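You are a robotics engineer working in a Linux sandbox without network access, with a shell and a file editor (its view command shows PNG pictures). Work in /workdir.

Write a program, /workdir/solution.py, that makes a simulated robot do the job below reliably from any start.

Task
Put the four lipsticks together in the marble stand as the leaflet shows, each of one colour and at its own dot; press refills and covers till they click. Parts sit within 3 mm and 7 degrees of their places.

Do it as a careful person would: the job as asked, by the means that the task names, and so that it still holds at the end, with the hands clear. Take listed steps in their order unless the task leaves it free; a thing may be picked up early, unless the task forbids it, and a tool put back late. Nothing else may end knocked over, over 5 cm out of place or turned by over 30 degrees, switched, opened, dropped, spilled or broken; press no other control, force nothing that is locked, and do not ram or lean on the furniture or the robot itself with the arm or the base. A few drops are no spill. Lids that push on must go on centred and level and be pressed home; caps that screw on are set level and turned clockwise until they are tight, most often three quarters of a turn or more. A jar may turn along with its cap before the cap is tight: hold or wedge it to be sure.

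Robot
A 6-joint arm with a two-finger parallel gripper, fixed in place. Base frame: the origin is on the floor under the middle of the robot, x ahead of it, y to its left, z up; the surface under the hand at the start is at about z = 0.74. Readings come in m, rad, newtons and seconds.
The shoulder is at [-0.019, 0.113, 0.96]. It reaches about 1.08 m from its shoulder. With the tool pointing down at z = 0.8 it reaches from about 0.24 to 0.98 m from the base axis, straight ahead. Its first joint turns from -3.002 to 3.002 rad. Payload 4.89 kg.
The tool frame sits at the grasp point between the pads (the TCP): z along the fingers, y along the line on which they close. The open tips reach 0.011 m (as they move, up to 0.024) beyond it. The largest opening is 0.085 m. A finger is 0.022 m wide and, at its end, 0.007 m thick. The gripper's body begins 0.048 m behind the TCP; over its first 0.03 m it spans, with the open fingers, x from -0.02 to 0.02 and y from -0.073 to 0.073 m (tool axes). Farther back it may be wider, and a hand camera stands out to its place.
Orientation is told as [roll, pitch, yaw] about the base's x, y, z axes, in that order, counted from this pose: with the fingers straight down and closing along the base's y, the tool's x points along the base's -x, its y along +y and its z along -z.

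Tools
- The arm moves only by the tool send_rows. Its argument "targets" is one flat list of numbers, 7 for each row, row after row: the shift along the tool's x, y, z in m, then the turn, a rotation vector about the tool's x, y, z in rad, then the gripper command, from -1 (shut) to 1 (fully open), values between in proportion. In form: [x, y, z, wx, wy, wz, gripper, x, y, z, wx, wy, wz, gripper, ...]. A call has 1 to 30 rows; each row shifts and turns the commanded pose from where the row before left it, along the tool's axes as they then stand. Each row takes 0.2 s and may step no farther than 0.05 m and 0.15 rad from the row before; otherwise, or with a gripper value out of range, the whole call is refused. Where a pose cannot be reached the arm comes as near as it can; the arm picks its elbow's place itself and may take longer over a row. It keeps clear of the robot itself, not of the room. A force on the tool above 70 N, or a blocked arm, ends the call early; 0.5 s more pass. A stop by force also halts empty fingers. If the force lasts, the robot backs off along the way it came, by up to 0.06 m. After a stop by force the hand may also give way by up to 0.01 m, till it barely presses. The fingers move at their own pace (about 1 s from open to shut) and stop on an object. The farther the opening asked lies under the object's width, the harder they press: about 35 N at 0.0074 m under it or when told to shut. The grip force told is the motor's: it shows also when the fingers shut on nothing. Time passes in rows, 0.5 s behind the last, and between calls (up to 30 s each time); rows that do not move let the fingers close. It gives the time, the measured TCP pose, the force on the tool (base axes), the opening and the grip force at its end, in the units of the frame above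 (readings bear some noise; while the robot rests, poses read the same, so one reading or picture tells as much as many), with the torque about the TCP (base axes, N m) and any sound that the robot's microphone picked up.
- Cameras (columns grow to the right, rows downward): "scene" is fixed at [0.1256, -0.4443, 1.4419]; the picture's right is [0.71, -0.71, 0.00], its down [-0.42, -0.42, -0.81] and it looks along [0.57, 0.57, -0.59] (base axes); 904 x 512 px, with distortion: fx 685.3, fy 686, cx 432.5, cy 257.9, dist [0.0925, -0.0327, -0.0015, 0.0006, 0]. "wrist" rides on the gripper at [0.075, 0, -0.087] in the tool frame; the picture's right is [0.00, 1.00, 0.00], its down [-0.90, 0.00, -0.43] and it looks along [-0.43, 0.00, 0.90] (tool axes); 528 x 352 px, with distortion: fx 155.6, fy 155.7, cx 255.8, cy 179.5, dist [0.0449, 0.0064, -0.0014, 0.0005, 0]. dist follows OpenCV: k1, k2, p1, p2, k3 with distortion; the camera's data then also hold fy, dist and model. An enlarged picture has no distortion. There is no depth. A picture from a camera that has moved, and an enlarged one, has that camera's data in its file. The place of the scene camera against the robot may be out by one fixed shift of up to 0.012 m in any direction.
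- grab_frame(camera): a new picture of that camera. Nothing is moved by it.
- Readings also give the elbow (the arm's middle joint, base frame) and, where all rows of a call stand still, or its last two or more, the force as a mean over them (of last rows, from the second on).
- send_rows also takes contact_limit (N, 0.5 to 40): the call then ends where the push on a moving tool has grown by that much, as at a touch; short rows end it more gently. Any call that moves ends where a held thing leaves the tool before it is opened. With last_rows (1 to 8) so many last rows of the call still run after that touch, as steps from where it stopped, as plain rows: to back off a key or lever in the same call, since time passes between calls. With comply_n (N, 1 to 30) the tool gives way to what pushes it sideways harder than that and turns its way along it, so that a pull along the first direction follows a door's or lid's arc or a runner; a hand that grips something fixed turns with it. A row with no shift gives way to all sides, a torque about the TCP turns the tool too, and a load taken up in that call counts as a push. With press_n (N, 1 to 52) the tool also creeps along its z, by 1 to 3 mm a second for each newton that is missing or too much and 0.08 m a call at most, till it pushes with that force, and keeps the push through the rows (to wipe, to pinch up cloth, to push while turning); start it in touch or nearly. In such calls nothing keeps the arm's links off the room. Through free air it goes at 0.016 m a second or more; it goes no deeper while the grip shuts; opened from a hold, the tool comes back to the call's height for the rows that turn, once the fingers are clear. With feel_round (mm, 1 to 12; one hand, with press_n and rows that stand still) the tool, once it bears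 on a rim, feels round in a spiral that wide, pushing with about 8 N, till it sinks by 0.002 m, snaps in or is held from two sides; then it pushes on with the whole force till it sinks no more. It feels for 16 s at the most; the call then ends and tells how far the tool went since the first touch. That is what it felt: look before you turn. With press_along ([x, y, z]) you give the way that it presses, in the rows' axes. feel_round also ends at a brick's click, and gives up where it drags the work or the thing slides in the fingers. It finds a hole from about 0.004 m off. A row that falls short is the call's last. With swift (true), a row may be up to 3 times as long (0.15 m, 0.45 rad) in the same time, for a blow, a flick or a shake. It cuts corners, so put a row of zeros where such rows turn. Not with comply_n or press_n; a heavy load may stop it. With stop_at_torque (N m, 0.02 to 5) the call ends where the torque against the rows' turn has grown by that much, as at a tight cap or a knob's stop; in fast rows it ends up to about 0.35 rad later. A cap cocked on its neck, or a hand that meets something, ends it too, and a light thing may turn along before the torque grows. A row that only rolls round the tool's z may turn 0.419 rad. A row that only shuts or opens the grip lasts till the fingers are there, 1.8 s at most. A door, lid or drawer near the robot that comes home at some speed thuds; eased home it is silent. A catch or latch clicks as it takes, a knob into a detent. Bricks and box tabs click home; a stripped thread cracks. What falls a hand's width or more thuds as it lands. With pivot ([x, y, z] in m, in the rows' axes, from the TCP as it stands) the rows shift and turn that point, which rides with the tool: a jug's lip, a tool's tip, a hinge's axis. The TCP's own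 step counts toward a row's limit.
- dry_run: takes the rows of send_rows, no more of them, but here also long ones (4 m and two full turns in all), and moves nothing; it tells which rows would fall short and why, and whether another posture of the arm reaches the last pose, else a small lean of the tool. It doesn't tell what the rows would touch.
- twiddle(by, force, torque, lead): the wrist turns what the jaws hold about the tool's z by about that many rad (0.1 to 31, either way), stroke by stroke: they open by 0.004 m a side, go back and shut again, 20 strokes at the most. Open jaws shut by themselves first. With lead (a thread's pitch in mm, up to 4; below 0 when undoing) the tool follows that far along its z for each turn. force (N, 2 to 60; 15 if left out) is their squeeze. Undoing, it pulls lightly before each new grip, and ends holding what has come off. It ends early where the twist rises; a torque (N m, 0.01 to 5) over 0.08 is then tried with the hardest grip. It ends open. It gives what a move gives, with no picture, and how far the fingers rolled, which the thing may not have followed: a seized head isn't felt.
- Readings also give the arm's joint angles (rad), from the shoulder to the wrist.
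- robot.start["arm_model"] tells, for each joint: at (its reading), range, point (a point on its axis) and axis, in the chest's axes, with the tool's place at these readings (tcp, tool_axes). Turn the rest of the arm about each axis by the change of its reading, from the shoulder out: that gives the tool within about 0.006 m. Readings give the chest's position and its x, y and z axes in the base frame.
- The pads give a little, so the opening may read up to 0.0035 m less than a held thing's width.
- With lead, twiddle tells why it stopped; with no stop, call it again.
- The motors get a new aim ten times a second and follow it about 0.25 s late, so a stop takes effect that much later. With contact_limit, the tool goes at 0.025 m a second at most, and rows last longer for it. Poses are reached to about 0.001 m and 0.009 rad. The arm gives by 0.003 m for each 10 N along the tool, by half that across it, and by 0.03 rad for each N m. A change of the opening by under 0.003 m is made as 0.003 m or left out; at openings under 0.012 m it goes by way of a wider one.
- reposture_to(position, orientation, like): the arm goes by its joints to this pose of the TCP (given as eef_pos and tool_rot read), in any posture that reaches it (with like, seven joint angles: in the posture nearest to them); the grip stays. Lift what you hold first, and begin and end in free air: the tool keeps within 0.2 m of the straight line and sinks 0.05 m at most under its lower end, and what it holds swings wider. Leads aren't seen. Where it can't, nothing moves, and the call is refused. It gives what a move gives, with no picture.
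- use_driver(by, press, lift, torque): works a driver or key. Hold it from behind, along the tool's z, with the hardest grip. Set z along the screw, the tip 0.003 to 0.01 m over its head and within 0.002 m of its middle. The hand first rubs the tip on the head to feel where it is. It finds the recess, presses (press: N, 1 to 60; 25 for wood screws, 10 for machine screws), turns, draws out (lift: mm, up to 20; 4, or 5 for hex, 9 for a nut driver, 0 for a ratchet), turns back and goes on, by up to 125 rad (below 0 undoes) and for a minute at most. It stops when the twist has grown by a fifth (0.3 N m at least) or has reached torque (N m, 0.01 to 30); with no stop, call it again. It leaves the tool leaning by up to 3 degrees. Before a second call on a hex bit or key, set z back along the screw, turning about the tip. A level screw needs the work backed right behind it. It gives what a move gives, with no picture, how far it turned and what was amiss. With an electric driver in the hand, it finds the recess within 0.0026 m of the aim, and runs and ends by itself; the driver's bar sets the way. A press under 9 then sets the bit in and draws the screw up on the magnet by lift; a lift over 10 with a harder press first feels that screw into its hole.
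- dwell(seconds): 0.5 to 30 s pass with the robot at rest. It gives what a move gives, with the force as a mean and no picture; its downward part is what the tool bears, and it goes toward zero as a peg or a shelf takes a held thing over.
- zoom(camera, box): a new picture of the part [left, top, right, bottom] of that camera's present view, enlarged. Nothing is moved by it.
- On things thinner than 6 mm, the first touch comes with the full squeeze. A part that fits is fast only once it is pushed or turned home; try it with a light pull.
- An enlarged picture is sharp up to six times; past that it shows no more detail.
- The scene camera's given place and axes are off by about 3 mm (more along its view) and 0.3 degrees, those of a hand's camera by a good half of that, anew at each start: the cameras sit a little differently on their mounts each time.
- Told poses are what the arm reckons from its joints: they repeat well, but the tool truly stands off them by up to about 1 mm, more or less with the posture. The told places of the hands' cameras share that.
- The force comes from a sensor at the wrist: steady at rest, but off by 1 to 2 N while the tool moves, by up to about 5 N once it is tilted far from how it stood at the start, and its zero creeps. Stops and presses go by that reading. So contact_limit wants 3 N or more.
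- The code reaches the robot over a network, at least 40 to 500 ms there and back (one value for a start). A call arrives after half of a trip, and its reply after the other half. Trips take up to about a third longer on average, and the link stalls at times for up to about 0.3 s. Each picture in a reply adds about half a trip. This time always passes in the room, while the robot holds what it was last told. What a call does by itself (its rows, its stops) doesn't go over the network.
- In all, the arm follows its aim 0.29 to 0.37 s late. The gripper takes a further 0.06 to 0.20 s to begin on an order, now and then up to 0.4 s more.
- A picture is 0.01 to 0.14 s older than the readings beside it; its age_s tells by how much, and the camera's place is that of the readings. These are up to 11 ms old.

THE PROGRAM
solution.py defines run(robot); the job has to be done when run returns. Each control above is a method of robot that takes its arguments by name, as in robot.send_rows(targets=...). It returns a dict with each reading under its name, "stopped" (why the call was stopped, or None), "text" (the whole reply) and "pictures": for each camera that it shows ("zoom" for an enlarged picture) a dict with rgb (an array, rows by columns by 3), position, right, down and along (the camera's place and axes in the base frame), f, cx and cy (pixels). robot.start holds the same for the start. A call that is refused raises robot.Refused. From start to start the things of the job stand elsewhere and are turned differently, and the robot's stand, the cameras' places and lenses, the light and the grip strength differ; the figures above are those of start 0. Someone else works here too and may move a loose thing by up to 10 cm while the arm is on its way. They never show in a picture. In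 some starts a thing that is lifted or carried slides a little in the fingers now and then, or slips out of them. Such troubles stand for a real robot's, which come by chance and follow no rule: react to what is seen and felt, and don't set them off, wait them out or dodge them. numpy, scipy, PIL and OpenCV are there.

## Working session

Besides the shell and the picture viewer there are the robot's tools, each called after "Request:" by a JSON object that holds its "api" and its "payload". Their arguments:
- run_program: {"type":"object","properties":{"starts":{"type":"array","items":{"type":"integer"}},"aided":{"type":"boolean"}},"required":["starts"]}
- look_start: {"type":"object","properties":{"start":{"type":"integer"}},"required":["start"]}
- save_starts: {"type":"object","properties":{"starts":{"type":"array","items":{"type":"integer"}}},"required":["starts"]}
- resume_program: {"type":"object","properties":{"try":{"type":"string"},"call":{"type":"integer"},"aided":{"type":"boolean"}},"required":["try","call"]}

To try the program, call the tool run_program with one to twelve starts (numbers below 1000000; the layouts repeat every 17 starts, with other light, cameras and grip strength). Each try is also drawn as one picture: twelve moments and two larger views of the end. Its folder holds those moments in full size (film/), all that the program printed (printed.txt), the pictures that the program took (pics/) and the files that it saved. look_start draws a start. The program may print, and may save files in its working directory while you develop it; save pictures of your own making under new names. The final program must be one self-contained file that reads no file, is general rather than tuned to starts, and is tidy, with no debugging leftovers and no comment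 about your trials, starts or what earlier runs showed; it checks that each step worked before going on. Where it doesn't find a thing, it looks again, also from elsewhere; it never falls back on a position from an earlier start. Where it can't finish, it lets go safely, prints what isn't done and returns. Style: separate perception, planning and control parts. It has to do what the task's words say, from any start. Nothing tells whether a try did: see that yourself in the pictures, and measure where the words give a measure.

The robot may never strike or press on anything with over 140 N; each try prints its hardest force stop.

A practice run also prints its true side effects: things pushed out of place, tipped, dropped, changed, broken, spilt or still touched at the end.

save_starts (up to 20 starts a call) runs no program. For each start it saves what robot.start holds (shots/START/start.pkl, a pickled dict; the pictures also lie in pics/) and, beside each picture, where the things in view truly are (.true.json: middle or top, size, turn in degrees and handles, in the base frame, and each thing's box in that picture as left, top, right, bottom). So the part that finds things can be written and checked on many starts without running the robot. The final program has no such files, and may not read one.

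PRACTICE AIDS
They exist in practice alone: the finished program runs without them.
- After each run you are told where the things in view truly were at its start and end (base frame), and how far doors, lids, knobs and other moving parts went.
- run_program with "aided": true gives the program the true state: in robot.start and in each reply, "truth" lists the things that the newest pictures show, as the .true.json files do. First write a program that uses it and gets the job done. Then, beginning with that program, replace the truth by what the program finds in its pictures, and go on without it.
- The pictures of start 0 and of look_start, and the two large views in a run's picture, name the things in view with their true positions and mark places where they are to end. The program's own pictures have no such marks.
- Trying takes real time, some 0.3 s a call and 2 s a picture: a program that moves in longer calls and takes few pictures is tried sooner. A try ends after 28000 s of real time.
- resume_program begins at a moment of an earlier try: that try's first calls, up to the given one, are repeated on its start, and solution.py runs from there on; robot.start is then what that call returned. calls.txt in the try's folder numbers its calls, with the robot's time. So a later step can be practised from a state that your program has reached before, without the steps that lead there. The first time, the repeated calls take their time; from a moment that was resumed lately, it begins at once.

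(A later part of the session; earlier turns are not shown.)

```bash
cd /workdir && cat src/50_grasp.py
```

```text
@dataclass
class Grips:
    """Tool poses in a part's frame, how poor a hold each is, and the width between the pads."""
    poses: np.ndarray
    costs: np.ndarray
    width: float


@dataclass
class Grasp:
    """A place for the tool, and the opening with which the fingers come or go there."""
    pose: np.ndarray
    width: float
    opening: float
    cost: float

    def raised(self, rise):
        return shifted(self.pose, way_in(self.pose) * rise)


@dataclass
class Stroke:
    """A short move of the shut fingers, pressing on a part or pushing it, and how far the part goes with it."""
    start: np.ndarray
    end: np.ndarray
    effect: np.ndarray
    pressing: bool

    def applied_to(self, part):
        return part.at(shifted(part.pose, self.effect))


@dataclass
class Fineness:
    """How closely a search for grasps goes to the limits."""
    spin: float
    gaps: tuple
    room: float


ROOMY = Fineness(10 * DEG, (5 * MM, 2.2 * MM), 0.9 * MM)
TIGHT = Fineness(4 * DEG, (3 * MM, 1.3 * MM), 0.2 * MM)
LETTING_GO = Fineness(15 * DEG, (3 * MM,), 0.3 * MM)
RISE = 45 * MM


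def side_grips(kind, depths, leans, lowest=-np.inf, band=None, least_contact=7 * MM):
    """Grips across a part's axis.

    The finger tips reach `depths` past the axis and stay above the height `lowest`;
    with a lean of zero the fingers point down the axis.
    """
    shape = SHAPES[kind]
    low, high, radius = (*shape.grip, shape.radius) if band is None else band
    lean, flip, depth, height = grid(np.array(leans) * DEG, (1, -1), np.array(depths) * MM, np.arange(-4, 50, 3) * MM).T
    along = np.column_stack([np.sin(lean), 0 * lean, -np.cos(lean)])
    across = np.column_stack([np.cos(lean), 0 * lean, np.sin(lean)])
    tip = np.column_stack([depth - PAD_HALF_WIDTH * np.abs(np.cos(lean)), 0 * lean, height])
    stations = np.arange(0, shape.length, 0.5 * MM)
    offsets = stations[:, None] * UP - tip[:, None]
    behind = -dot(offsets, along[:, None]) + np.maximum(2 * MM - depth, 0)[:, None]
    covered = (np.abs(dot(offsets, across[:, None])) < PAD_HALF_WIDTH) & (behind > 0) & (behind < PAD_LENGTH)
    touching = covered & (stations >= low) & (stations <= high)
    contact = touching.sum(axis=1) * 0.5 * MM
    off_middle = np.abs(touching @ stations / np.maximum(touching.sum(axis=1), 1) - shape.length / 2)
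    costs = 3 * np.maximum(1 - contact / (17 * MM), 0) + 3 * np.maximum(1 - depth / (8 * MM), 0) + off_middle / (40 * MM)
    usable = (contact > least_contact) & (height - PAD_HALF_WIDTH * np.sin(lean) > lowest)
    poses = axis_frame(along, tip - along * tip_reach(2 * radius), -flip[:, None] * across)
    wider = [Cylinder(np.eye(4), *body) for body in shape.bodies if body[2] > radius]
    usable &= distance_to(wider, apply_each(poses, finger_points(2 * radius))).min(axis=1) > MM
    return Grips(poses[usable], costs[usable], 2 * radius)


def end_grips(kind):
    """Grips on a part's two ends."""
    shape = SHAPES[kind]
    flip, depth = grid((1, -1), (2 * MM, 6 * MM)).T
    middle = UP * shape.length / 2 + X_AXIS * (depth - tip_reach(shape.length))[:, None]
    poses = axis_frame(np.tile(X_AXIS, (len(flip), 1)), middle, flip[:, None] * Y_AXIS)
    return Grips(poses, 2.5 - depth / (6 * MM), shape.length)


def spun(pose, grips, step):
    """Every grip at every turn round the part's axis: (grips, turns, 4, 4)."""
    square = axis_frame(pose[:3, 2], pose[:3, 3], UP + 1e-3 * X_AXIS)
    return square @ frame(turn(UP * np.arange(0, 2 * np.pi - 1e-6, step)[:, None])) @ grips[:, None]


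def posture_costs(arm, poses):
    """Cheap costs of tool poses; infinite where the arm cannot take them."""
    costs = np.full(poses.shape[:-2], np.inf)
    downward = poses[..., 2, 2] < -0.22
    joints, reached = arm.inverse(poses[downward])
    costs[downward] = np.where(reached, np.maximum(0.6 - joints[:, 2], 0) * 2 + np.maximum(np.abs(joints[:, 5]) - 2.5, 0)
                               + np.maximum(np.abs(joints[:, 4] - np.pi / 2) - 0.7, 0)
                               + 2 * np.abs(poses[downward][:, 2, 1]), np.inf)
    return costs


def way_in(poses):
    """The direction, as near to straight up as the fingers' plane allows, from which the hand comes."""
    return unit(UP - poses[..., :3, 1] * poses[..., 2:3, 1])


def crowding(arm, poses, width, gap, solids, least_room):
    """Costs of the lack of room round each pose and the way in to it; infinite where something is hit."""
    opening, way = width + 2 * gap, way_in(poses)
    nearby = solids_near(solids, poses[0, :3, 3], 0.16)
    points = np.vstack([finger_points(opening), finger_points(width, 12 * MM)])
    costs = np.full(len(poses), np.inf)
    fingers = distance_to(nearby, apply_each(poses, points)).min(axis=1)
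    clear = fingers > least_room
    if clear.any():
        poses, way = poses[clear], way[clear]
        fingers = np.min([fingers[clear] + 1.5 * MM]
                         + [distance_to(nearby, apply_each(shifted(poses, way * back), points)).min(axis=1)
                            for back in np.array([4, 12, 24, 40]) * MM], axis=0)
        body = np.min([arm.clearance(shifted(poses, way * back), opening, solids) for back in (0, RISE)], axis=0)
        penalty = 2.5 * np.maximum(1 - fingers / (4.5 * MM), 0) + 2 * np.maximum(1 - body / (14 * MM), 0)
        costs[clear] = np.where((fingers > least_room) & (body > 2 * MM), penalty, np.inf)
    return costs


def cheapest_grasps(arm, poses, costs, width, solids, fineness):
    """Yields (index, Grasp) for the poses that have room, cheapest first."""
    order = np.argsort(costs)[:np.isfinite(costs).sum()]
    gaps, waiting = fineness.gaps, []
    if len(order):
        corners = apply_each(poses[order], finger_points(width + 2 * gaps[-1], 1))
        order = order[distance_to(solids_near(solids, corners[0, 0], 0.16), corners).min(axis=1) > fineness.room]
    for first in range(0, len(order), 60):
        batch = order[first:first + 60]
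        totals = costs[batch] + [crowding(arm, poses[batch], width, gap, solids, fineness.room) + (gaps[0] - gap) / (5 * MM)
                                 for gap in gaps]
        waiting += [(total, index, gaps[k]) for total, index, k in zip(totals.min(axis=0), batch, totals.argmin(axis=0))
                    if np.isfinite(total)]
        waiting.sort(reverse=True)
        while waiting and (first + 60 >= len(order) or waiting[-1][0] <= costs[order[first + 60]]):
            total, index, gap = waiting.pop()
            yield index, Grasp(poses[index], width, width + 2 * gap, total)


def plan_release(arm, targets, grip, width, solids, near=None):
    """The best way to hold a part at one of the target poses with a given grip, or None."""
    best = None
    for target in targets:
        poses = spun(target, grip[None], LETTING_GO.spin)[0]
        costs = posture_costs(arm, poses)
        if near is not None:
            poses = np.vstack([poses, [axis_frame(target[:3, 2], target[:3, 3], (near @ invert(grip))[:3, 0]) @ grip]])
            costs = posture_costs(arm, poses) + norm(turn_vector(near[:3, :3].T @ poses[:, :3, :3]))
        if best is None or costs.min() < best.cost:
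            _, grasp = next(cheapest_grasps(arm, poses, costs, width, solids, LETTING_GO), (None, None))
            best = min(filter(None, (best, grasp)), key=lambda option: option.cost, default=None)
    return best


def plan_transfer(arm, room, part, grips, targets, fineness):
    """The cheapest grasp with which a part can be taken to one of the targets, or None."""
    poses, solids = spun(part.pose, grips.poses, fineness.spin), room.solids(without=part)
    ends = np.min([posture_costs(arm, spun(target, grips.poses, 30 * DEG)).min(axis=1) for target in targets], axis=0)
    totals = posture_costs(arm, poses) + (grips.costs + ends)[:, None]
    for tried in room.grasps_tried[part.key]:
        totals += 1.5 * ((norm((poses - tried)[..., :3, 3]) < 15 * MM) & (norm((poses - tried)[..., :3, :3]).max(axis=-1) < 0.3))
    best, releases = None, {}
    for index, grasp in cheapest_grasps(arm, poses.reshape(-1, 4, 4), totals.ravel(), grips.width, solids, fineness):
        if (best and grasp.cost >= best.cost) or len(releases) > 25:
            break
        grip = index // poses.shape[1]
        if grip not in releases:
            releases[grip] = plan_release(arm, targets, grips.poses[grip], grips.width, solids)
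        if releases[grip]:
            grasp.cost += releases[grip].cost - ends[grip]
            best = min(filter(None, (best, grasp)), key=lambda option: option.cost)
    return best


def plan_fitting(arm, room, part, home):
    """A grasp that takes a part straight to its place in the stand."""
    shape = part.shape
    lowest = max(-HOME[part.kind], shape.grip[0]) + 2.5 * MM
    grips = side_grips(part.kind, (3, 5, shape.radius / MM - 1.4, 11, 16), range(0, 76, 15), lowest)
    grips.costs += np.abs(np.arccos(-grips.poses[:, 2, 2]) - 35 * DEG) + 0.5 * (grips.poses[:, 2, 0] > 0.01)
    return plan_transfer(arm, room, part, grips, [home], ROOMY)


def spare_places(arm, room, part):
    """Poses on the free desk in front of the board in which a part is easy to take for fitting."""
    spots = apply(room.board, grid((-0.18, -0.22, -0.26), np.arange(-0.3, 0.31, 0.05), [part.shape.radius]))
    others = [other.middle for other in room.parts.values() if other.key != part.key]
    space = np.minimum(norm(spots[:, None] - np.reshape(others, (-1, 3))).min(axis=1, initial=1), 0.11)
    reach = norm((spots - arm.shoulder)[:, :2])
    spot = spots[np.argmin(-20 * space + 2 * np.abs(reach - 0.58) + 0.7 * norm(spots - part.middle))]
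    bearing = np.arctan2(*(spot - arm.shoulder)[1::-1])
    return [axis_frame(axis, spot - axis * part.shape.length / 2)
            for axis in heading(bearing + np.array([100, -100, 135, -135]) * DEG)]


def plan_setting_aside(arm, room, part, fineness):
    """A grasp to lay a part on the free desk, from where it can be taken with a better one."""
    shape, leans = part.shape, range(0, 151, 15)
    depths = (3, 5, shape.radius / MM - 1.4, 11) if fineness is ROOMY else (-1.2, 0, 1, 2, 3.5, 5)
    contact = 7 * MM if fineness is ROOMY else 3 * MM
    choices = [side_grips(part.kind, depths, leans, least_contact=contact),
               side_grips(part.kind, depths, leans, band=shape.bodies[0], least_contact=contact)
               if part.kind == "refill" else end_grips(part.kind)]
    places, plans = spare_places(arm, room, part), []
    for grips in choices:
        grips.costs += 0.5 * np.abs(grips.poses[:, 2, 2])
        plans.append(plan_transfer(arm, room, part, grips, places, fineness))
    return min(filter(None, plans), key=lambda plan: plan.cost, default=None)


def open_side(arm, room, part, drop):
    """The level direction in which a lying part is best rolled, and how far it can go with no more than a given drop."""
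    solids = room.solids(without=part)
    ways, steps = unit(np.cross(UP, part.axis)) * [[1], [-1]], np.arange(0, 50, 2) * MM
    spines = part.spine() + (steps[:, None, None] * ways)[:, :, None]
    gaps, floors = distance_to(solids, spines).min(axis=2), room.floor(spines)[..., 2:-2].max(axis=2)
    free = (gaps > np.minimum(gaps[0], part.shape.radius) - 1.5 * MM) & (floors > floors[0] - drop)
    runs = np.cumprod(free, axis=0).sum(axis=0) * 2 * MM
    headroom = distance_to(solids, part.middle + (UP + ways) * part.shape.radius)
    side = np.argmax(runs + headroom + 5 * MM * ways @ unit(arm.shoulder - part.middle))
    return ways[side], runs[side] - 5 * MM


def plan_rolling(arm, room, part, drop=MM):
    """A stroke of the shut finger tips over a lying part that rolls it into the open, or None."""
    solids = room.solids(without=part)
    way, run = open_side(arm, room, part, drop)
    if abs(part.axis[2]) > 0.35 or run < 3 * MM:
        return None
    lean, tilt, lead, flip = grid(np.arange(-30, 31, 5) * DEG, np.arange(-30, 31, 15) * DEG,
                                  np.arange(-4, 9, 3) * MM, (1, -1)).T[..., None]
    inward = unit(np.cross(way, part.axis))
    inward, forward = (-inward * np.sign(inward[2]) * np.cos(angle) - way * np.sin(angle) for angle in (lean, lean - np.pi / 2))
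    contact = axis_frame(inward, apply(part.pose, UP * part.shape.grip.mean()) - inward * part.shape.radius, flip * forward)
    tips = -flip * lead * X_AXIS - np.sign(tilt) * PAD_THICKNESS * Y_AXIS - tip_reach(0) * UP
    travel = np.minimum(lead + 8 * MM, run)
    starts = contact @ frame(turn(tilt * X_AXIS)) @ frame(position=tips)
    ends = shifted(starts, (way + forward) * travel)
    costs = (3 * np.abs(lean) + 2 * np.abs(tilt) - travel / (3 * MM))[:, 0]
    for poses in (starts, ends):
        costs += posture_costs(arm, poses) + crowding(arm, poses, 0, 0, solids, MM)
    start, end = starts[costs.argmin()], ends[costs.argmin()]
    return Stroke(start, end, (end - start)[:3, 3] * (0.5, 0.5, 0), pressing=True) if np.isfinite(costs.min()) else None


def plan_pushing(arm, room, part):
    """A push on a lying part's lower end that slides it out of a slot between the stand and a tray, or None."""
    way = room.board[:3, 0] * np.sign(dot(part.axis, room.board[:3, 0]))
    if angle_between(part.axis, way) > 20 * DEG or open_side(arm, room, part, 15 * MM)[1] > 10 * MM:
        return None
    solids, lead, slide = room.solids(without=part), 5 * MM, 35 * MM * way
    if distance_to(solids, part.corners() + slide).min() < -5 * MM:
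        return None
    aside, spin, tilt = grid(np.arange(-8, 8.1, 0.5) * MM, np.arange(0, 360, 90) * DEG, (0, 10 * DEG)).T[..., None]
    reach = np.where(np.abs(np.sin(spin)) > 0.5, PAD_THICKNESS, PAD_HALF_WIDTH)
    tips = part.pose[:3, 3] - way * (reach + lead) + np.cross(UP, way) * aside - 2 * MM * UP
    fingers = way * np.sin(tilt) - UP * np.cos(tilt)
    starts = axis_frame(fingers, tips - fingers * tip_reach(0), way) @ frame(turn(spin * UP))
    travel, costs = slide + way * lead, np.abs(aside[:, 0]) / (5 * MM)
    for share in np.linspace(0, 1, 5):
        poses = shifted(starts, share * travel)
        costs += posture_costs(arm, poses) + crowding(arm, poses, 0, 0, solids, MM)
    start = starts[costs.argmin()]
    return Stroke(start, shifted(start, travel), slide, pressing=False) if np.isfinite(costs.min()) else None


def plan_freeing(arm, room, part):
    """For a hemmed-in part: a narrow pinch, and a stroke if that leads to a better hold.  Either may be None.

    A part that rolls off a step may go far, so that is the last choice.
    """
    pinch, stroke = plan_setting_aside(arm, room, part, TIGHT), plan_rolling(arm, room, part)
    later = stroke and plan_setting_aside(arm, room, stroke.applied_to(part), TIGHT)
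    if later and (pinch is None or later.cost < pinch.cost - 1):
        return pinch, stroke
    if pinch is None:
        return None, plan_pushing(arm, room, part) or stroke or plan_rolling(arm, room, part, 15 * MM)
    return pinch, None


def carried_over(arm, room, grasp, part, seen):
    """The same grasp on a part that has been measured anew, or None if it no longer has room."""
    rotation = turn_onto(part.axis, seen.axis)
    pose = frame(rotation, seen.middle - rotation @ part.middle) @ grasp.pose
    gap = (grasp.opening - grasp.width) / 2
    cost = crowding(arm, pose[None], grasp.width, gap, room.solids(without=seen), -0.4 * MM)[0]
    moved = norm(seen.middle - part.middle) + 0.05 * angle_between(part.axis, seen.axis)
    return Grasp(pose, grasp.width, grasp.opening, grasp.cost) if np.isfinite(cost) and moved < 8 * MM else None


def plain_release(tool, part, width, place):
    """Where the tool, turned as it is, sets a held part down on the desk at a place."""
    lowest = min(part.corners()[:, 2].min(), apply(tool, finger_points(width + 6 * MM))[:, 2].min())
    shift = (*(place[:3, 3] - part.middle)[:2], place[2, 3] - part.shape.radius - lowest)
    return Grasp(shifted(tool, shift), width, width + 6 * MM, 0)
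```

```bash
cd /workdir && sed -n 1,250p src/70_task.py
```

```text
# ============================================================================ task

class Job:
    """Keeps track of the parts and takes them to the stand one by one."""

    TRIES = 16

    def __init__(self, robot):
        self.hand = Hand(robot)
        self.arm = self.hand.arm
        self.room = None
        self.white = np.ones(3)
        self.holes = {}
        self.fitted = set()
        self.doubted = set()      # fitted, but then not seen in place
        self.tries = dict.fromkeys(itertools.product(KINDS, COLOURS), 0)
        self.misses = defaultdict(int)
        self.silent_presses = defaultdict(int)
        self.crowded = set()
        self.last_laid = None
        self.surveys = 0
        self.held = None      # in the tool's frame
        self.held_width = 0.0

    # -------------------------------------------------------------- getting about

    def in_hand(self):
        return self.held.at(self.hand.pose @ self.held.pose)

    def home(self, kind, colour):
        return self.room.stand @ frame(position=STAND_HOLES[self.holes[colour]] + UP * HOME[kind])

    def go(self, goal):
        load = self.held.corners()[::4] if self.held else np.zeros((0, 3))
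        path = plan_route(self.arm, self.hand.pose, goal, self.hand.opening, self.room.solids(), load)
        if path is None:
            raise Setback("no clear way")
        self.hand.travel(path)

    def visit(self, target, direction, distance, axes=None):
        """Take the hand camera to where it sees the target; direction and axes are in the board's frame."""
        board = self.room.board[:3, :3]
        for farther in (1, 1.3, 1.6):
            goal = plan_viewpoint(self.arm, self.hand.camera, self.hand.pose, target, board @ unit(direction),
                                  distance * farther, self.room.solids(), None if axes is None else board @ axes)
            if goal is not None:
                return self.go(goal)
        raise Setback("no place to look from")

    # -------------------------------------------------------------------- looking

    def patch(self, x, y, half_x, half_y):
        return apply(self.room.board, grid((x - half_x, x, x + half_x), (y - half_y, y, y + half_y), (0, 0.03)))

    def clues(self, views, shrink=1, masked=()):
        screens = self.room.furniture() + [self.room.parts[key].box(4 * MM) for key in masked]
        return [Clues(view, self.white, screens, shrink) for view in views]

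    def find_workplace(self, farther):
        """Find the board and the stand, set the hand camera right on them and read the dots."""
        hand = self.hand
        scene = View(hand.ask("grab_frame", camera="scene")["pictures"]["scene"])
        board, _ = find_board(scene, frame(position=(0.2, 0, DESK_HEIGHT)), 0.85, np.arange(-180, 180, 5) * DEG, 12 * MM)
        self.room = room = Room.around(find_board(scene, board, 0.03, np.arange(-5, 5.1, 1) * DEG, 4 * MM)[0])
        self.visit(apply(room.board, (-0.04, 0, 0)), -UP, 0.38 + farther, tool_axes(0, 15 * DEG))
        wide = hand.look(self.patch(0, 0, 0.15, 0.42), 1.3)
        self.room = room = Room.around(find_board(wide, room.board, 0.04 + farther, np.arange(-4, 4.1, 0.5) * DEG, 3 * MM)[0])
        views = [hand.look(self.patch(0, 0, 0.05, 0.16), 4)]
        for direction, axes in (((0, 0.4, -1), tool_axes(70 * DEG)), ((1.2, 0, -1), tool_axes(0, 45 * DEG)),
                                ((0, -0.4, -1), tool_axes(-70 * DEG))):
            self.visit(apply(room.board, UP * STAND[1, 2]), direction, 0.22 + farther, axes)
            views.append(hand.look(self.patch(0, 0, 0.05, 0.16), 3))
        board, stand, mount, share = calibrate(views, room.board, room.stand)
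        LOG("calibration", board[:3, 3], mount[:3, 3] * 1e3, share)
        if share < 0.6:
            raise Setback("the board and the stand were not made out")
        room.board, room.stand, hand.mount = board, stand, mount
        self.white = measure_white(views, board)
        self.holes = read_dots(views, stand, self.white)
        self.survey()

    def look_over(self, x, y, direction, pitch):
        """A view of a stretch of the desk, if there is a place to look from; x and y are on the board."""
        try:
            self.visit(apply(self.room.board, (x, y, 0)), direction, 0.36, tool_axes(0, pitch))
        except Setback:
            self.recover()
            return []
        low, high = np.maximum((x - 0.24, y - 0.33), DESK[0, :2]), np.minimum((x + 0.22, y + 0.33), DESK[1, :2])
        return [self.hand.look(self.patch(*(low + high) / 2, *(high - low) / 2), 3)]

    def survey(self):
        """Look over the desk for the parts that are still loose; later times also round its edges, and from other places."""
        room, views = self.room, []
        sideways = (0, 0.4, -0.4)[self.surveys % 3]
        for index, y in enumerate(np.linspace(-0.36, 0.36, 5)):
            if (index + self.surveys) % 2:
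                views += self.look_over(0, y, (0, sideways, -1), 0)
            else:
                views += self.look_over(-0.04, y, (0.7, -sideways, -1), 30 * DEG)
            if index == 2 and not self.surveys:
                leaflet = self.hand.look(self.patch(0.25, 0, 0.12, 0.25), 2)
        if self.surveys:
            for y in (0.4, 0.13, -0.13, -0.4):
                views += self.look_over(-0.28, y, (0, sideways, -1), 0)
            for y in (-0.42, 0.35):
                views += self.look_over(0.18, y, (0.4, sideways, -1), 20 * DEG)
        else:
            room.leaflet = find_leaflet(views + [leaflet], room.leaflet, self.white)
            room.basket, _ = search_outline(views, room.basket, BASKET_OUTLINE, grid(*[(-0.03, 0, 0.03)] * 2, [0]))
        self.surveys += 1
        room.parts = {key: room.parts[key] for key in self.fitted}
        clues = self.clues(views, masked=self.fitted)
        middle, half = apply(room.board, DESK.mean(axis=0)), (DESK[1, :2] - DESK[0, :2]) / 2
        for colour in COLOURS:
            for seen in find_parts(clues, room, colour, self.loose_kinds(colour), middle, half):
                room.parts[seen.part.key] = settled(room, seen.part)
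        LOG("survey", len(room.parts), len(views)); KEEP(views, "survey", self)

    def loose_kinds(self, colour):
        return [kind for kind in KINDS if (kind, colour) not in self.fitted]

    def look_closely(self, part, views):
        """Add a picture of the part to the views and find it in them; None if it is not there."""
        views.append(self.hand.look(part.box(12 * MM).corners()))
        masked = [key for key in self.fitted if norm((self.room.parts[key].middle - part.middle)[:2]) > 8 * MM]
        found = recognise(views, self.clues(views, 2, masked), self.room, part, self.loose_kinds(part.colour))
        KEEP(views[-1:] if len(views) > 2 else views, "pick", self, key=part.key, pose=(found or part).pose)
        if found:
            self.room.parts[part.key] = found
            LOG("look", part.key, DIFF(part.pose, found.pose), TRUE(found))
        return found

    def locate(self, key):
        """A close look at a part, and a search if it is not where it was.  Returns the part and the views."""
        for search in (None, self.inspect_stand, self.survey):
            if search:
                self.attempt("search", search)
            if key in self.room.parts:
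                part = self.room.parts[key]
                first, second = viewing_directions(self.room, part, self.misses[key])
                self.visit(part.middle, first, 0.2)
                views = [self.hand.look(part.box(12 * MM).corners())]
                self.visit(part.middle, second, 0.2)
                if self.look_closely(part, views):
                    return self.room.parts[key], views
                del self.room.parts[key]
                self.misses[key] += 1
        raise Setback("it was not found")

    def inspect_stand(self, checked=()):
        """See where the stand is, what rests loose on it, and that the work on the given colours is in place."""
        room = self.room
        self.visit(apply(room.stand, UP * 0.05), (0.8, 0, -1), 0.23, tool_axes(0, 35 * DEG))
        view = self.hand.look(apply(room.stand, grid((-0.04, 0.035), (-0.1, 0.1), (0.03, 0.1))), 3.5)
        blockers = [solid for part in room.parts.values() for solid in part.solids()]
        stand, share = trace_stand(view, room.stand, blockers)
        LOG("inspect", DIFF(room.stand, stand), share); KEEP([view], "stand", self, pose=stand)
        if share < 0.7:
            view = self.hand.look(self.patch(0, 0, 0.12, 0.22), 2.5)
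            guess, _ = find_stand(view, room.stand, 0.11, np.arange(-30, 31, 2) * DEG)
            stand, share = max((stand, share), trace_stand(view, guess, []), key=lambda fit: fit[1])
            LOG("searched", DIFF(room.stand, stand), share); KEEP([view], "stand", self, pose=stand)
        if share < 0.4:
            raise Setback("the stand was not found")
        room.stand = stand
        room.parts.update({key: Part(*key, self.home(*key)) for key in self.fitted})
        for colour in COLOURS:
            if not self.find_perched(view, colour) and colour in checked:
                self.check_fitted(view, colour)

    def find_perched(self, view, colour):
        """Whether a colour's next part, lost or not pressed home, rests loose on its place."""
        room = self.room
        for kind in self.loose_kinds(colour)[:1]:
            part = Part(kind, colour, self.home(kind, colour))
            elsewhere = part.key in room.parts and not overlapping(room.parts[part.key], part)
            if not elsewhere and not (self.held and self.held.key == part.key):
                seen = trace_fitted(view, part, room.solids(without=part))
                if seen:
                    room.parts[part.key] = seen
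                    return True
        return False

    def check_fitted(self, view, colour):
        """A colour's topmost part counts as loose again if it does not show in its place."""
        room = self.room
        for kind in [kind for kind in KINDS if (kind, colour) in self.fitted][-1:]:
            part = room.parts[kind, colour]
            seen = trace_fitted(view, part, room.solids(without=part))
            if seen is None or norm(seen.middle - part.middle) > 2.5 * MM:
                print(f"{colour} {kind}: it is not seen in its place")
                self.fitted.remove(part.key)
                self.doubted.add(part.key)
                room.parts[part.key] = seen or part

    def check_hold(self):
        if not self.hand.holds(self.held_width):
            raise Setback("it slipped out")

    def measure_held(self):
        """See how the part sits between the pads now."""
        hand = self.hand
        self.check_hold()
        if abs(self.held.axis[1]) < 0.5:
            view = hand.picture(self.in_hand().box(8 * MM).corners())
            found, share = trace_held(view, self.in_hand(), hand.pose, hand.opening)
            LOG("held", DIFF(self.in_hand().pose, found.pose), share, hand.opening, TRUE(found))
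            KEEP([view], "held", self, key=found.key, pose=found.pose, expected=self.in_hand().pose)
            if share > 0.55:
                self.held = found.at(invert(hand.pose) @ found.pose)

    # ------------------------------------------------------------------- handling

    def choose_grasp(self, part):
        """The grasp to use, if any has room, and whether the part can go straight to the stand with it."""
        direct = plan_fitting(self.arm, self.room, part, self.home(*part.key))
        if direct and direct.cost < 4:
            return direct, True
        aside = plan_setting_aside(self.arm, self.room, part, ROOMY)
        if direct and (aside is None or direct.cost < aside.cost + 2 or part.key == self.last_laid):
            return direct, True
        return aside, False

    def nudge(self, part, views, stroke):
        """Roll or push a lying part a little way with the finger tips."""
        hand, start = self.hand, stroke.start
        hand.set_fingers(0)
        self.go(shifted(start, UP * RISE))
        seen = self.look_closely(part, views)
        if seen is None or norm(seen.middle - part.middle) > 2 * MM:
            raise Setback("it has moved")
        hand.move(shifted(start, UP * (12 * MM if stroke.pressing else 24 * MM)), 12 * MM)
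        at_rest = hand.force
        hand.feel_towards(shifted(start, -UP * 2 * MM) if stroke.pressing else start, 3)
        LOG("touch", DIFF(start, hand.pose), hand.force - at_rest)
        if hand.pose[2, 3] < start[2, 3] + 3 * MM:
            if stroke.pressing:
                hand.press_down(at_rest[2] + 5, (stroke.end - start)[:3, 3])
            else:
                hand.feel_towards(stroke.end, 4)
            LOG("rolled", stroke.pressing, DIFF(start, stroke.end), DIFF(stroke.end, hand.pose), hand.force - at_rest)
            self.room.parts[part.key] = stroke.applied_to(seen)
        hand.move(shifted(hand.pose, UP * RISE), 8 * MM)

    def make_room(self, part, views):
        """Get a hemmed-in part out into the open, or else take its nearest loose neighbour away."""
        pinch, stroke = plan_freeing(self.arm, self.room, part)
```

```bash
cd /workdir && sed -n 251,480p src/70_task.py
```

```text
        if stroke:
            return self.nudge(part, views, stroke)
        if pinch is None:
            gaps = {key: distance_to(other.solids(), part.spine()).min() for key, other in self.room.parts.items()
                    if key != part.key and key not in self.fitted}
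            if gaps and min(gaps.values()) < 0.04:
                part, views = self.locate(min(gaps, key=gaps.get))
                pinch = self.choose_grasp(part)[0] or plan_setting_aside(self.arm, self.room, part, TIGHT)
        if pinch is None:
            raise Setback("there is no room for the fingers")
        self.pick(part, views, pinch)
        self.lay_aside()

    def pick(self, part, views, grasp):
        """Take a last look from over the part, and take it up."""
        hand = self.hand
        self.room.grasps_tried[part.key].append(grasp.pose)
        hand.set_fingers(grasp.opening)
        self.go(grasp.raised(RISE))
        seen = self.look_closely(part, views)
        if seen is None:
            raise Setback("it has moved")
        grasp = carried_over(self.arm, self.room, grasp, part, seen)
        if grasp is None:
            raise Setback("it has shifted")
        LOG("grasp", GRIP(grasp, seen))
        hand.move(grasp.raised(25 * MM))
        hand.feel_towards(grasp.raised(12 * MM))
        left = hand.feel_towards(grasp.raised(-0.5 * MM))
        LOG("down", DIFF(grasp.pose, hand.pose), hand.force)
        if left > 3.5 * MM:
            raise Setback("the fingers met something")
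        hand.set_fingers(0)
        LOG("shut", hand.opening, hand.force)
        if not hand.holds(grasp.width):
            raise Setback("the fingers missed it")
        seen = between_pads(seen, hand.pose)
        self.held, self.held_width = seen.at(invert(hand.pose) @ seen.pose), grasp.width
        del self.room.parts[part.key]
        hand.move(shifted(hand.pose, way_in(hand.pose) * RISE), 8 * MM)

    def plan_letting_go(self, targets, near=None):
        return plan_release(self.arm, targets, invert(self.held.pose), self.held_width, self.room.solids(), near)

    def let_go(self, pose):
        """Open the fingers and rise clear of the part, which is left at the pose."""
        self.room.parts[self.held.key], self.held = self.held.at(pose), None
        self.hand.set_fingers(self.held_width + 6 * MM)
        self.hand.move(shifted(self.hand.pose, way_in(self.hand.pose) * RISE), 15 * MM)

    def lay_aside(self):
        """Lay the held part down on the free desk."""
        hand = self.hand
        places = spare_places(self.arm, self.room, self.in_hand())
        release = self.plan_letting_go(places)
        if release is None:
            release = plain_release(hand.pose, self.in_hand(), self.held_width, places[0])
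        self.go(release.raised(RISE))
        place = release.pose @ self.held.pose
        self.measure_held()
        release = (self.plan_letting_go([place], hand.pose)
                   or plain_release(hand.pose, self.in_hand(), self.held_width, places[0]))
        self.go(release.raised(20 * MM))
        hand.feel_towards(release.raised(-1.5 * MM), 4)
        LOG("laid", DIFF(release.pose, hand.pose), hand.force)
        self.crowded.discard(self.held.key)
        self.last_laid = self.held.key
        self.let_go(self.in_hand().pose)

    def sight_hole(self):
        """The held part's place, as the camera sees the stand from here; None if it is not in sight."""
        room, hole = self.room, STAND_HOLES[self.holes[self.held.colour]]
        view = self.hand.look(apply(room.stand, hole + grid((-0.04, 0.024), (-0.035, 0.035), [0])), 3)
        blockers = [solid for part in (*room.parts.values(), self.in_hand()) for solid in part.solids()]
        spread = np.array([MM, MM, 0.5 * MM, 1e-3, 1e-3, 2e-3])
        stand, share = fit_outline([view], room.stand, lambda eye: STAND_OUTLINE, (2, 1.2, 0.8, 0.5), spread, blockers)
        LOG("stand", DIFF(room.stand, stand), share); KEEP([view], "stand", self, pose=stand)
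        return stand @ invert(room.stand) @ self.home(*self.held.key) if share > 0.45 else None

    def slide_in(self, seat, spiral):
        """Lower the held part onto its seat, feeling for the way in at the rim; returns whether it got there."""
        hand, kind = self.hand, self.held.kind

        def height():
            return hand.pose[2, 3] - seat[2, 3]

        at_rest = hand.force
        for search in ({}, {"feel_round": spiral}, None):
            self.check_hold()
            hand.feel_towards(shifted(hand.pose, -UP * (height() + MM)))
            LOG("slide", height() * 1e3, (hand.pose - seat)[:2, 3] * 1e3, hand.force - at_rest)
            if height() < 6 * MM or height() > RIM[kind] + 4 * MM or search is None:
                break
            hand.press_down(at_rest[2] + 9, **search)
            LOG("press", search, height() * 1e3, (hand.pose - seat)[:2, 3] * 1e3, hand.force - at_rest)
        return height() < 6 * MM

    def press_home(self, at_rest):
        """Push until the part snaps in, taking a new hold if the pads slide; returns whether it snapped."""
        hand, start = self.hand, self.hand.pose
        for _ in range(3):
            for _ in range(14):
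                push = (hand.force - at_rest)[2]
                if hand.snapped or push > 40 or hand.pose[2, 3] < start[2, 3] - 5.5 * MM:
                    break
                hand.shift(-UP * np.clip((15 - push) * hand.GIVE, 1.3 * MM, 3.5 * MM))
                LOG("push", (hand.pose - start)[2, 3] * 1e3, hand.force - at_rest, hand.snapped)
            hand.ease(at_rest)
            if hand.snapped:
                break
            hand.set_fingers(self.held_width + 6 * MM)
            hand.shift(UP * (start[2, 3] - hand.pose[2, 3]))
            hand.set_fingers(0)
        return hand.snapped

    def fit(self):
        """Put the held part in its place; returns False if it is still in the hand."""
        hand, key = self.hand, self.held.key
        clear = CLEAR[self.held.kind]
        for attempt in range(4):
            release = self.plan_letting_go([self.home(*key)], hand.pose if attempt else None)
            if release is None:
                return False
            self.go(shifted(release.pose, UP * (clear + 18 * MM)))
            self.measure_held()
            home = self.sight_hole()
            if home is None and attempt == 0:
                self.inspect_stand()
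                continue
            release = self.plan_letting_go([self.home(*key) if home is None else home], hand.pose)
            if release is None:
                return False
            if norm(turn_vector(hand.pose[:3, :3].T @ release.pose[:3, :3])) > 8 * DEG:
                continue
            for _ in range(2):
                hand.move(shifted(release.pose, UP * (clear + 4 * MM)), 8 * MM)
            LOG("over", DIFF(shifted(release.pose, UP * (clear + 4 * MM)), hand.pose), TRUE(self.in_hand()))
            at_rest, hand.snapped = hand.force, False
            if self.slide_in(release.pose, 4 + attempt):
                done = self.held.kind == "case" or self.press_home(at_rest)
                hand.ease(at_rest)
                self.silent_presses[key] = 0 if done else self.silent_presses[key] + 1
                if done or self.silent_presses[key] >= 3:
                    self.fitted.add(key)
                self.let_go(self.home(*key))
                return True
            hand.move(shifted(hand.pose, UP * (release.pose[2, 3] + clear + 18 * MM - hand.pose[2, 3])), 8 * MM)
        return False

    def recover(self):
        """After a setback: see whether the hand is empty, and rise clear."""
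        hand = self.hand
        if self.held:
            hand.follow([hand.pose], settle=3)
            if not hand.holds(self.held_width):
                self.held = None
        if not self.held and hand.aim == 0:
            hand.set_fingers(hand.opening + 6 * MM)
        rise = np.clip(self.room.board[2, 3] + 0.12 - hand.pose[2, 3], 0, RISE)
        hand.follow(straight(hand.pose, shifted(hand.pose, way_in(hand.pose) * rise), 12 * MM))

    # --------------------------------------------------------------- the whole job

    def attempt(self, name, step, *arguments):
        """Take a step; after a setback, say so and get clear.  Returns whether the step went through."""
        try:
            step(*arguments)
            return True
        except (Setback, ValueError, cv2.error) as setback:      # the last two: a picture that shows too little
            print(f"{name}: {setback}")
            LOG("SETBACK", name, setback, "" if isinstance(setback, Setback) else traceback.format_exc())
        with contextlib.suppress(Setback):
            self.recover()
        return False

    def next_part(self):
        """One of the parts whose turn it is; those that are hemmed in or have often failed come last."""
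        waiting = [(self.loose_kinds(colour)[0], colour) for colour in COLOURS if self.loose_kinds(colour)]
        waiting = [key for key in waiting if self.tries[key] < self.TRIES]
        return min(waiting, key=lambda key: (KINDS.index(key[0]), self.tries[key] // 4, key in self.crowded), default=None)

    def advance(self, key):
        """Bring a part nearer to its place: fit it, lay it down handier, or make room round it."""
        self.tries[key] += 1
        LOG("==", key, self.tries[key])
        if self.held:
            self.lay_aside()
        part, views = self.locate(key)
        if key in self.doubted:
            self.doubted.remove(key)
            if norm(part.middle - part.at(self.home(*key)).middle) < 2.5 * MM:
                self.fitted.add(key)
                return
        grasp, direct = self.choose_grasp(part)
        if grasp:
            self.pick(part, views, grasp)
            if direct and self.fit():
                self.inspect_stand([part.colour] if self.next_part() else COLOURS)
            else:
                self.lay_aside()
        elif key in self.crowded:
            self.make_room(part, views)
        else:
            self.crowded.add(key)

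    def set_down_here(self):
        """The last resort with a part in the hand: lower it until it rests, and let go."""
        self.hand.feel_towards(shifted(self.hand.pose, UP * (self.room.board[2, 3] - self.hand.pose[2, 3])))
        self.let_go(self.in_hand().pose)

    def work(self):
        if not any(self.attempt("work place", self.find_workplace, farther) for farther in (0, 0.03, 0.06)):
            return
        while key := self.next_part():
            self.attempt(f"{key[1]} {key[0]}", self.advance, key)
        for step in (self.lay_aside, self.set_down_here):
            if self.held:
                self.attempt("letting go", step)


def run(robot):
    job = Job(robot)
    job.work()
    for kind, colour in job.tries:
        if (kind, colour) not in job.fitted:
            print(f"Not done: the {colour} {kind} is not in its place.")
        elif job.silent_presses[kind, colour]:
            print(f"Not sure: the {colour} {kind} was pressed as far as it goes, but no click was heard.")
```

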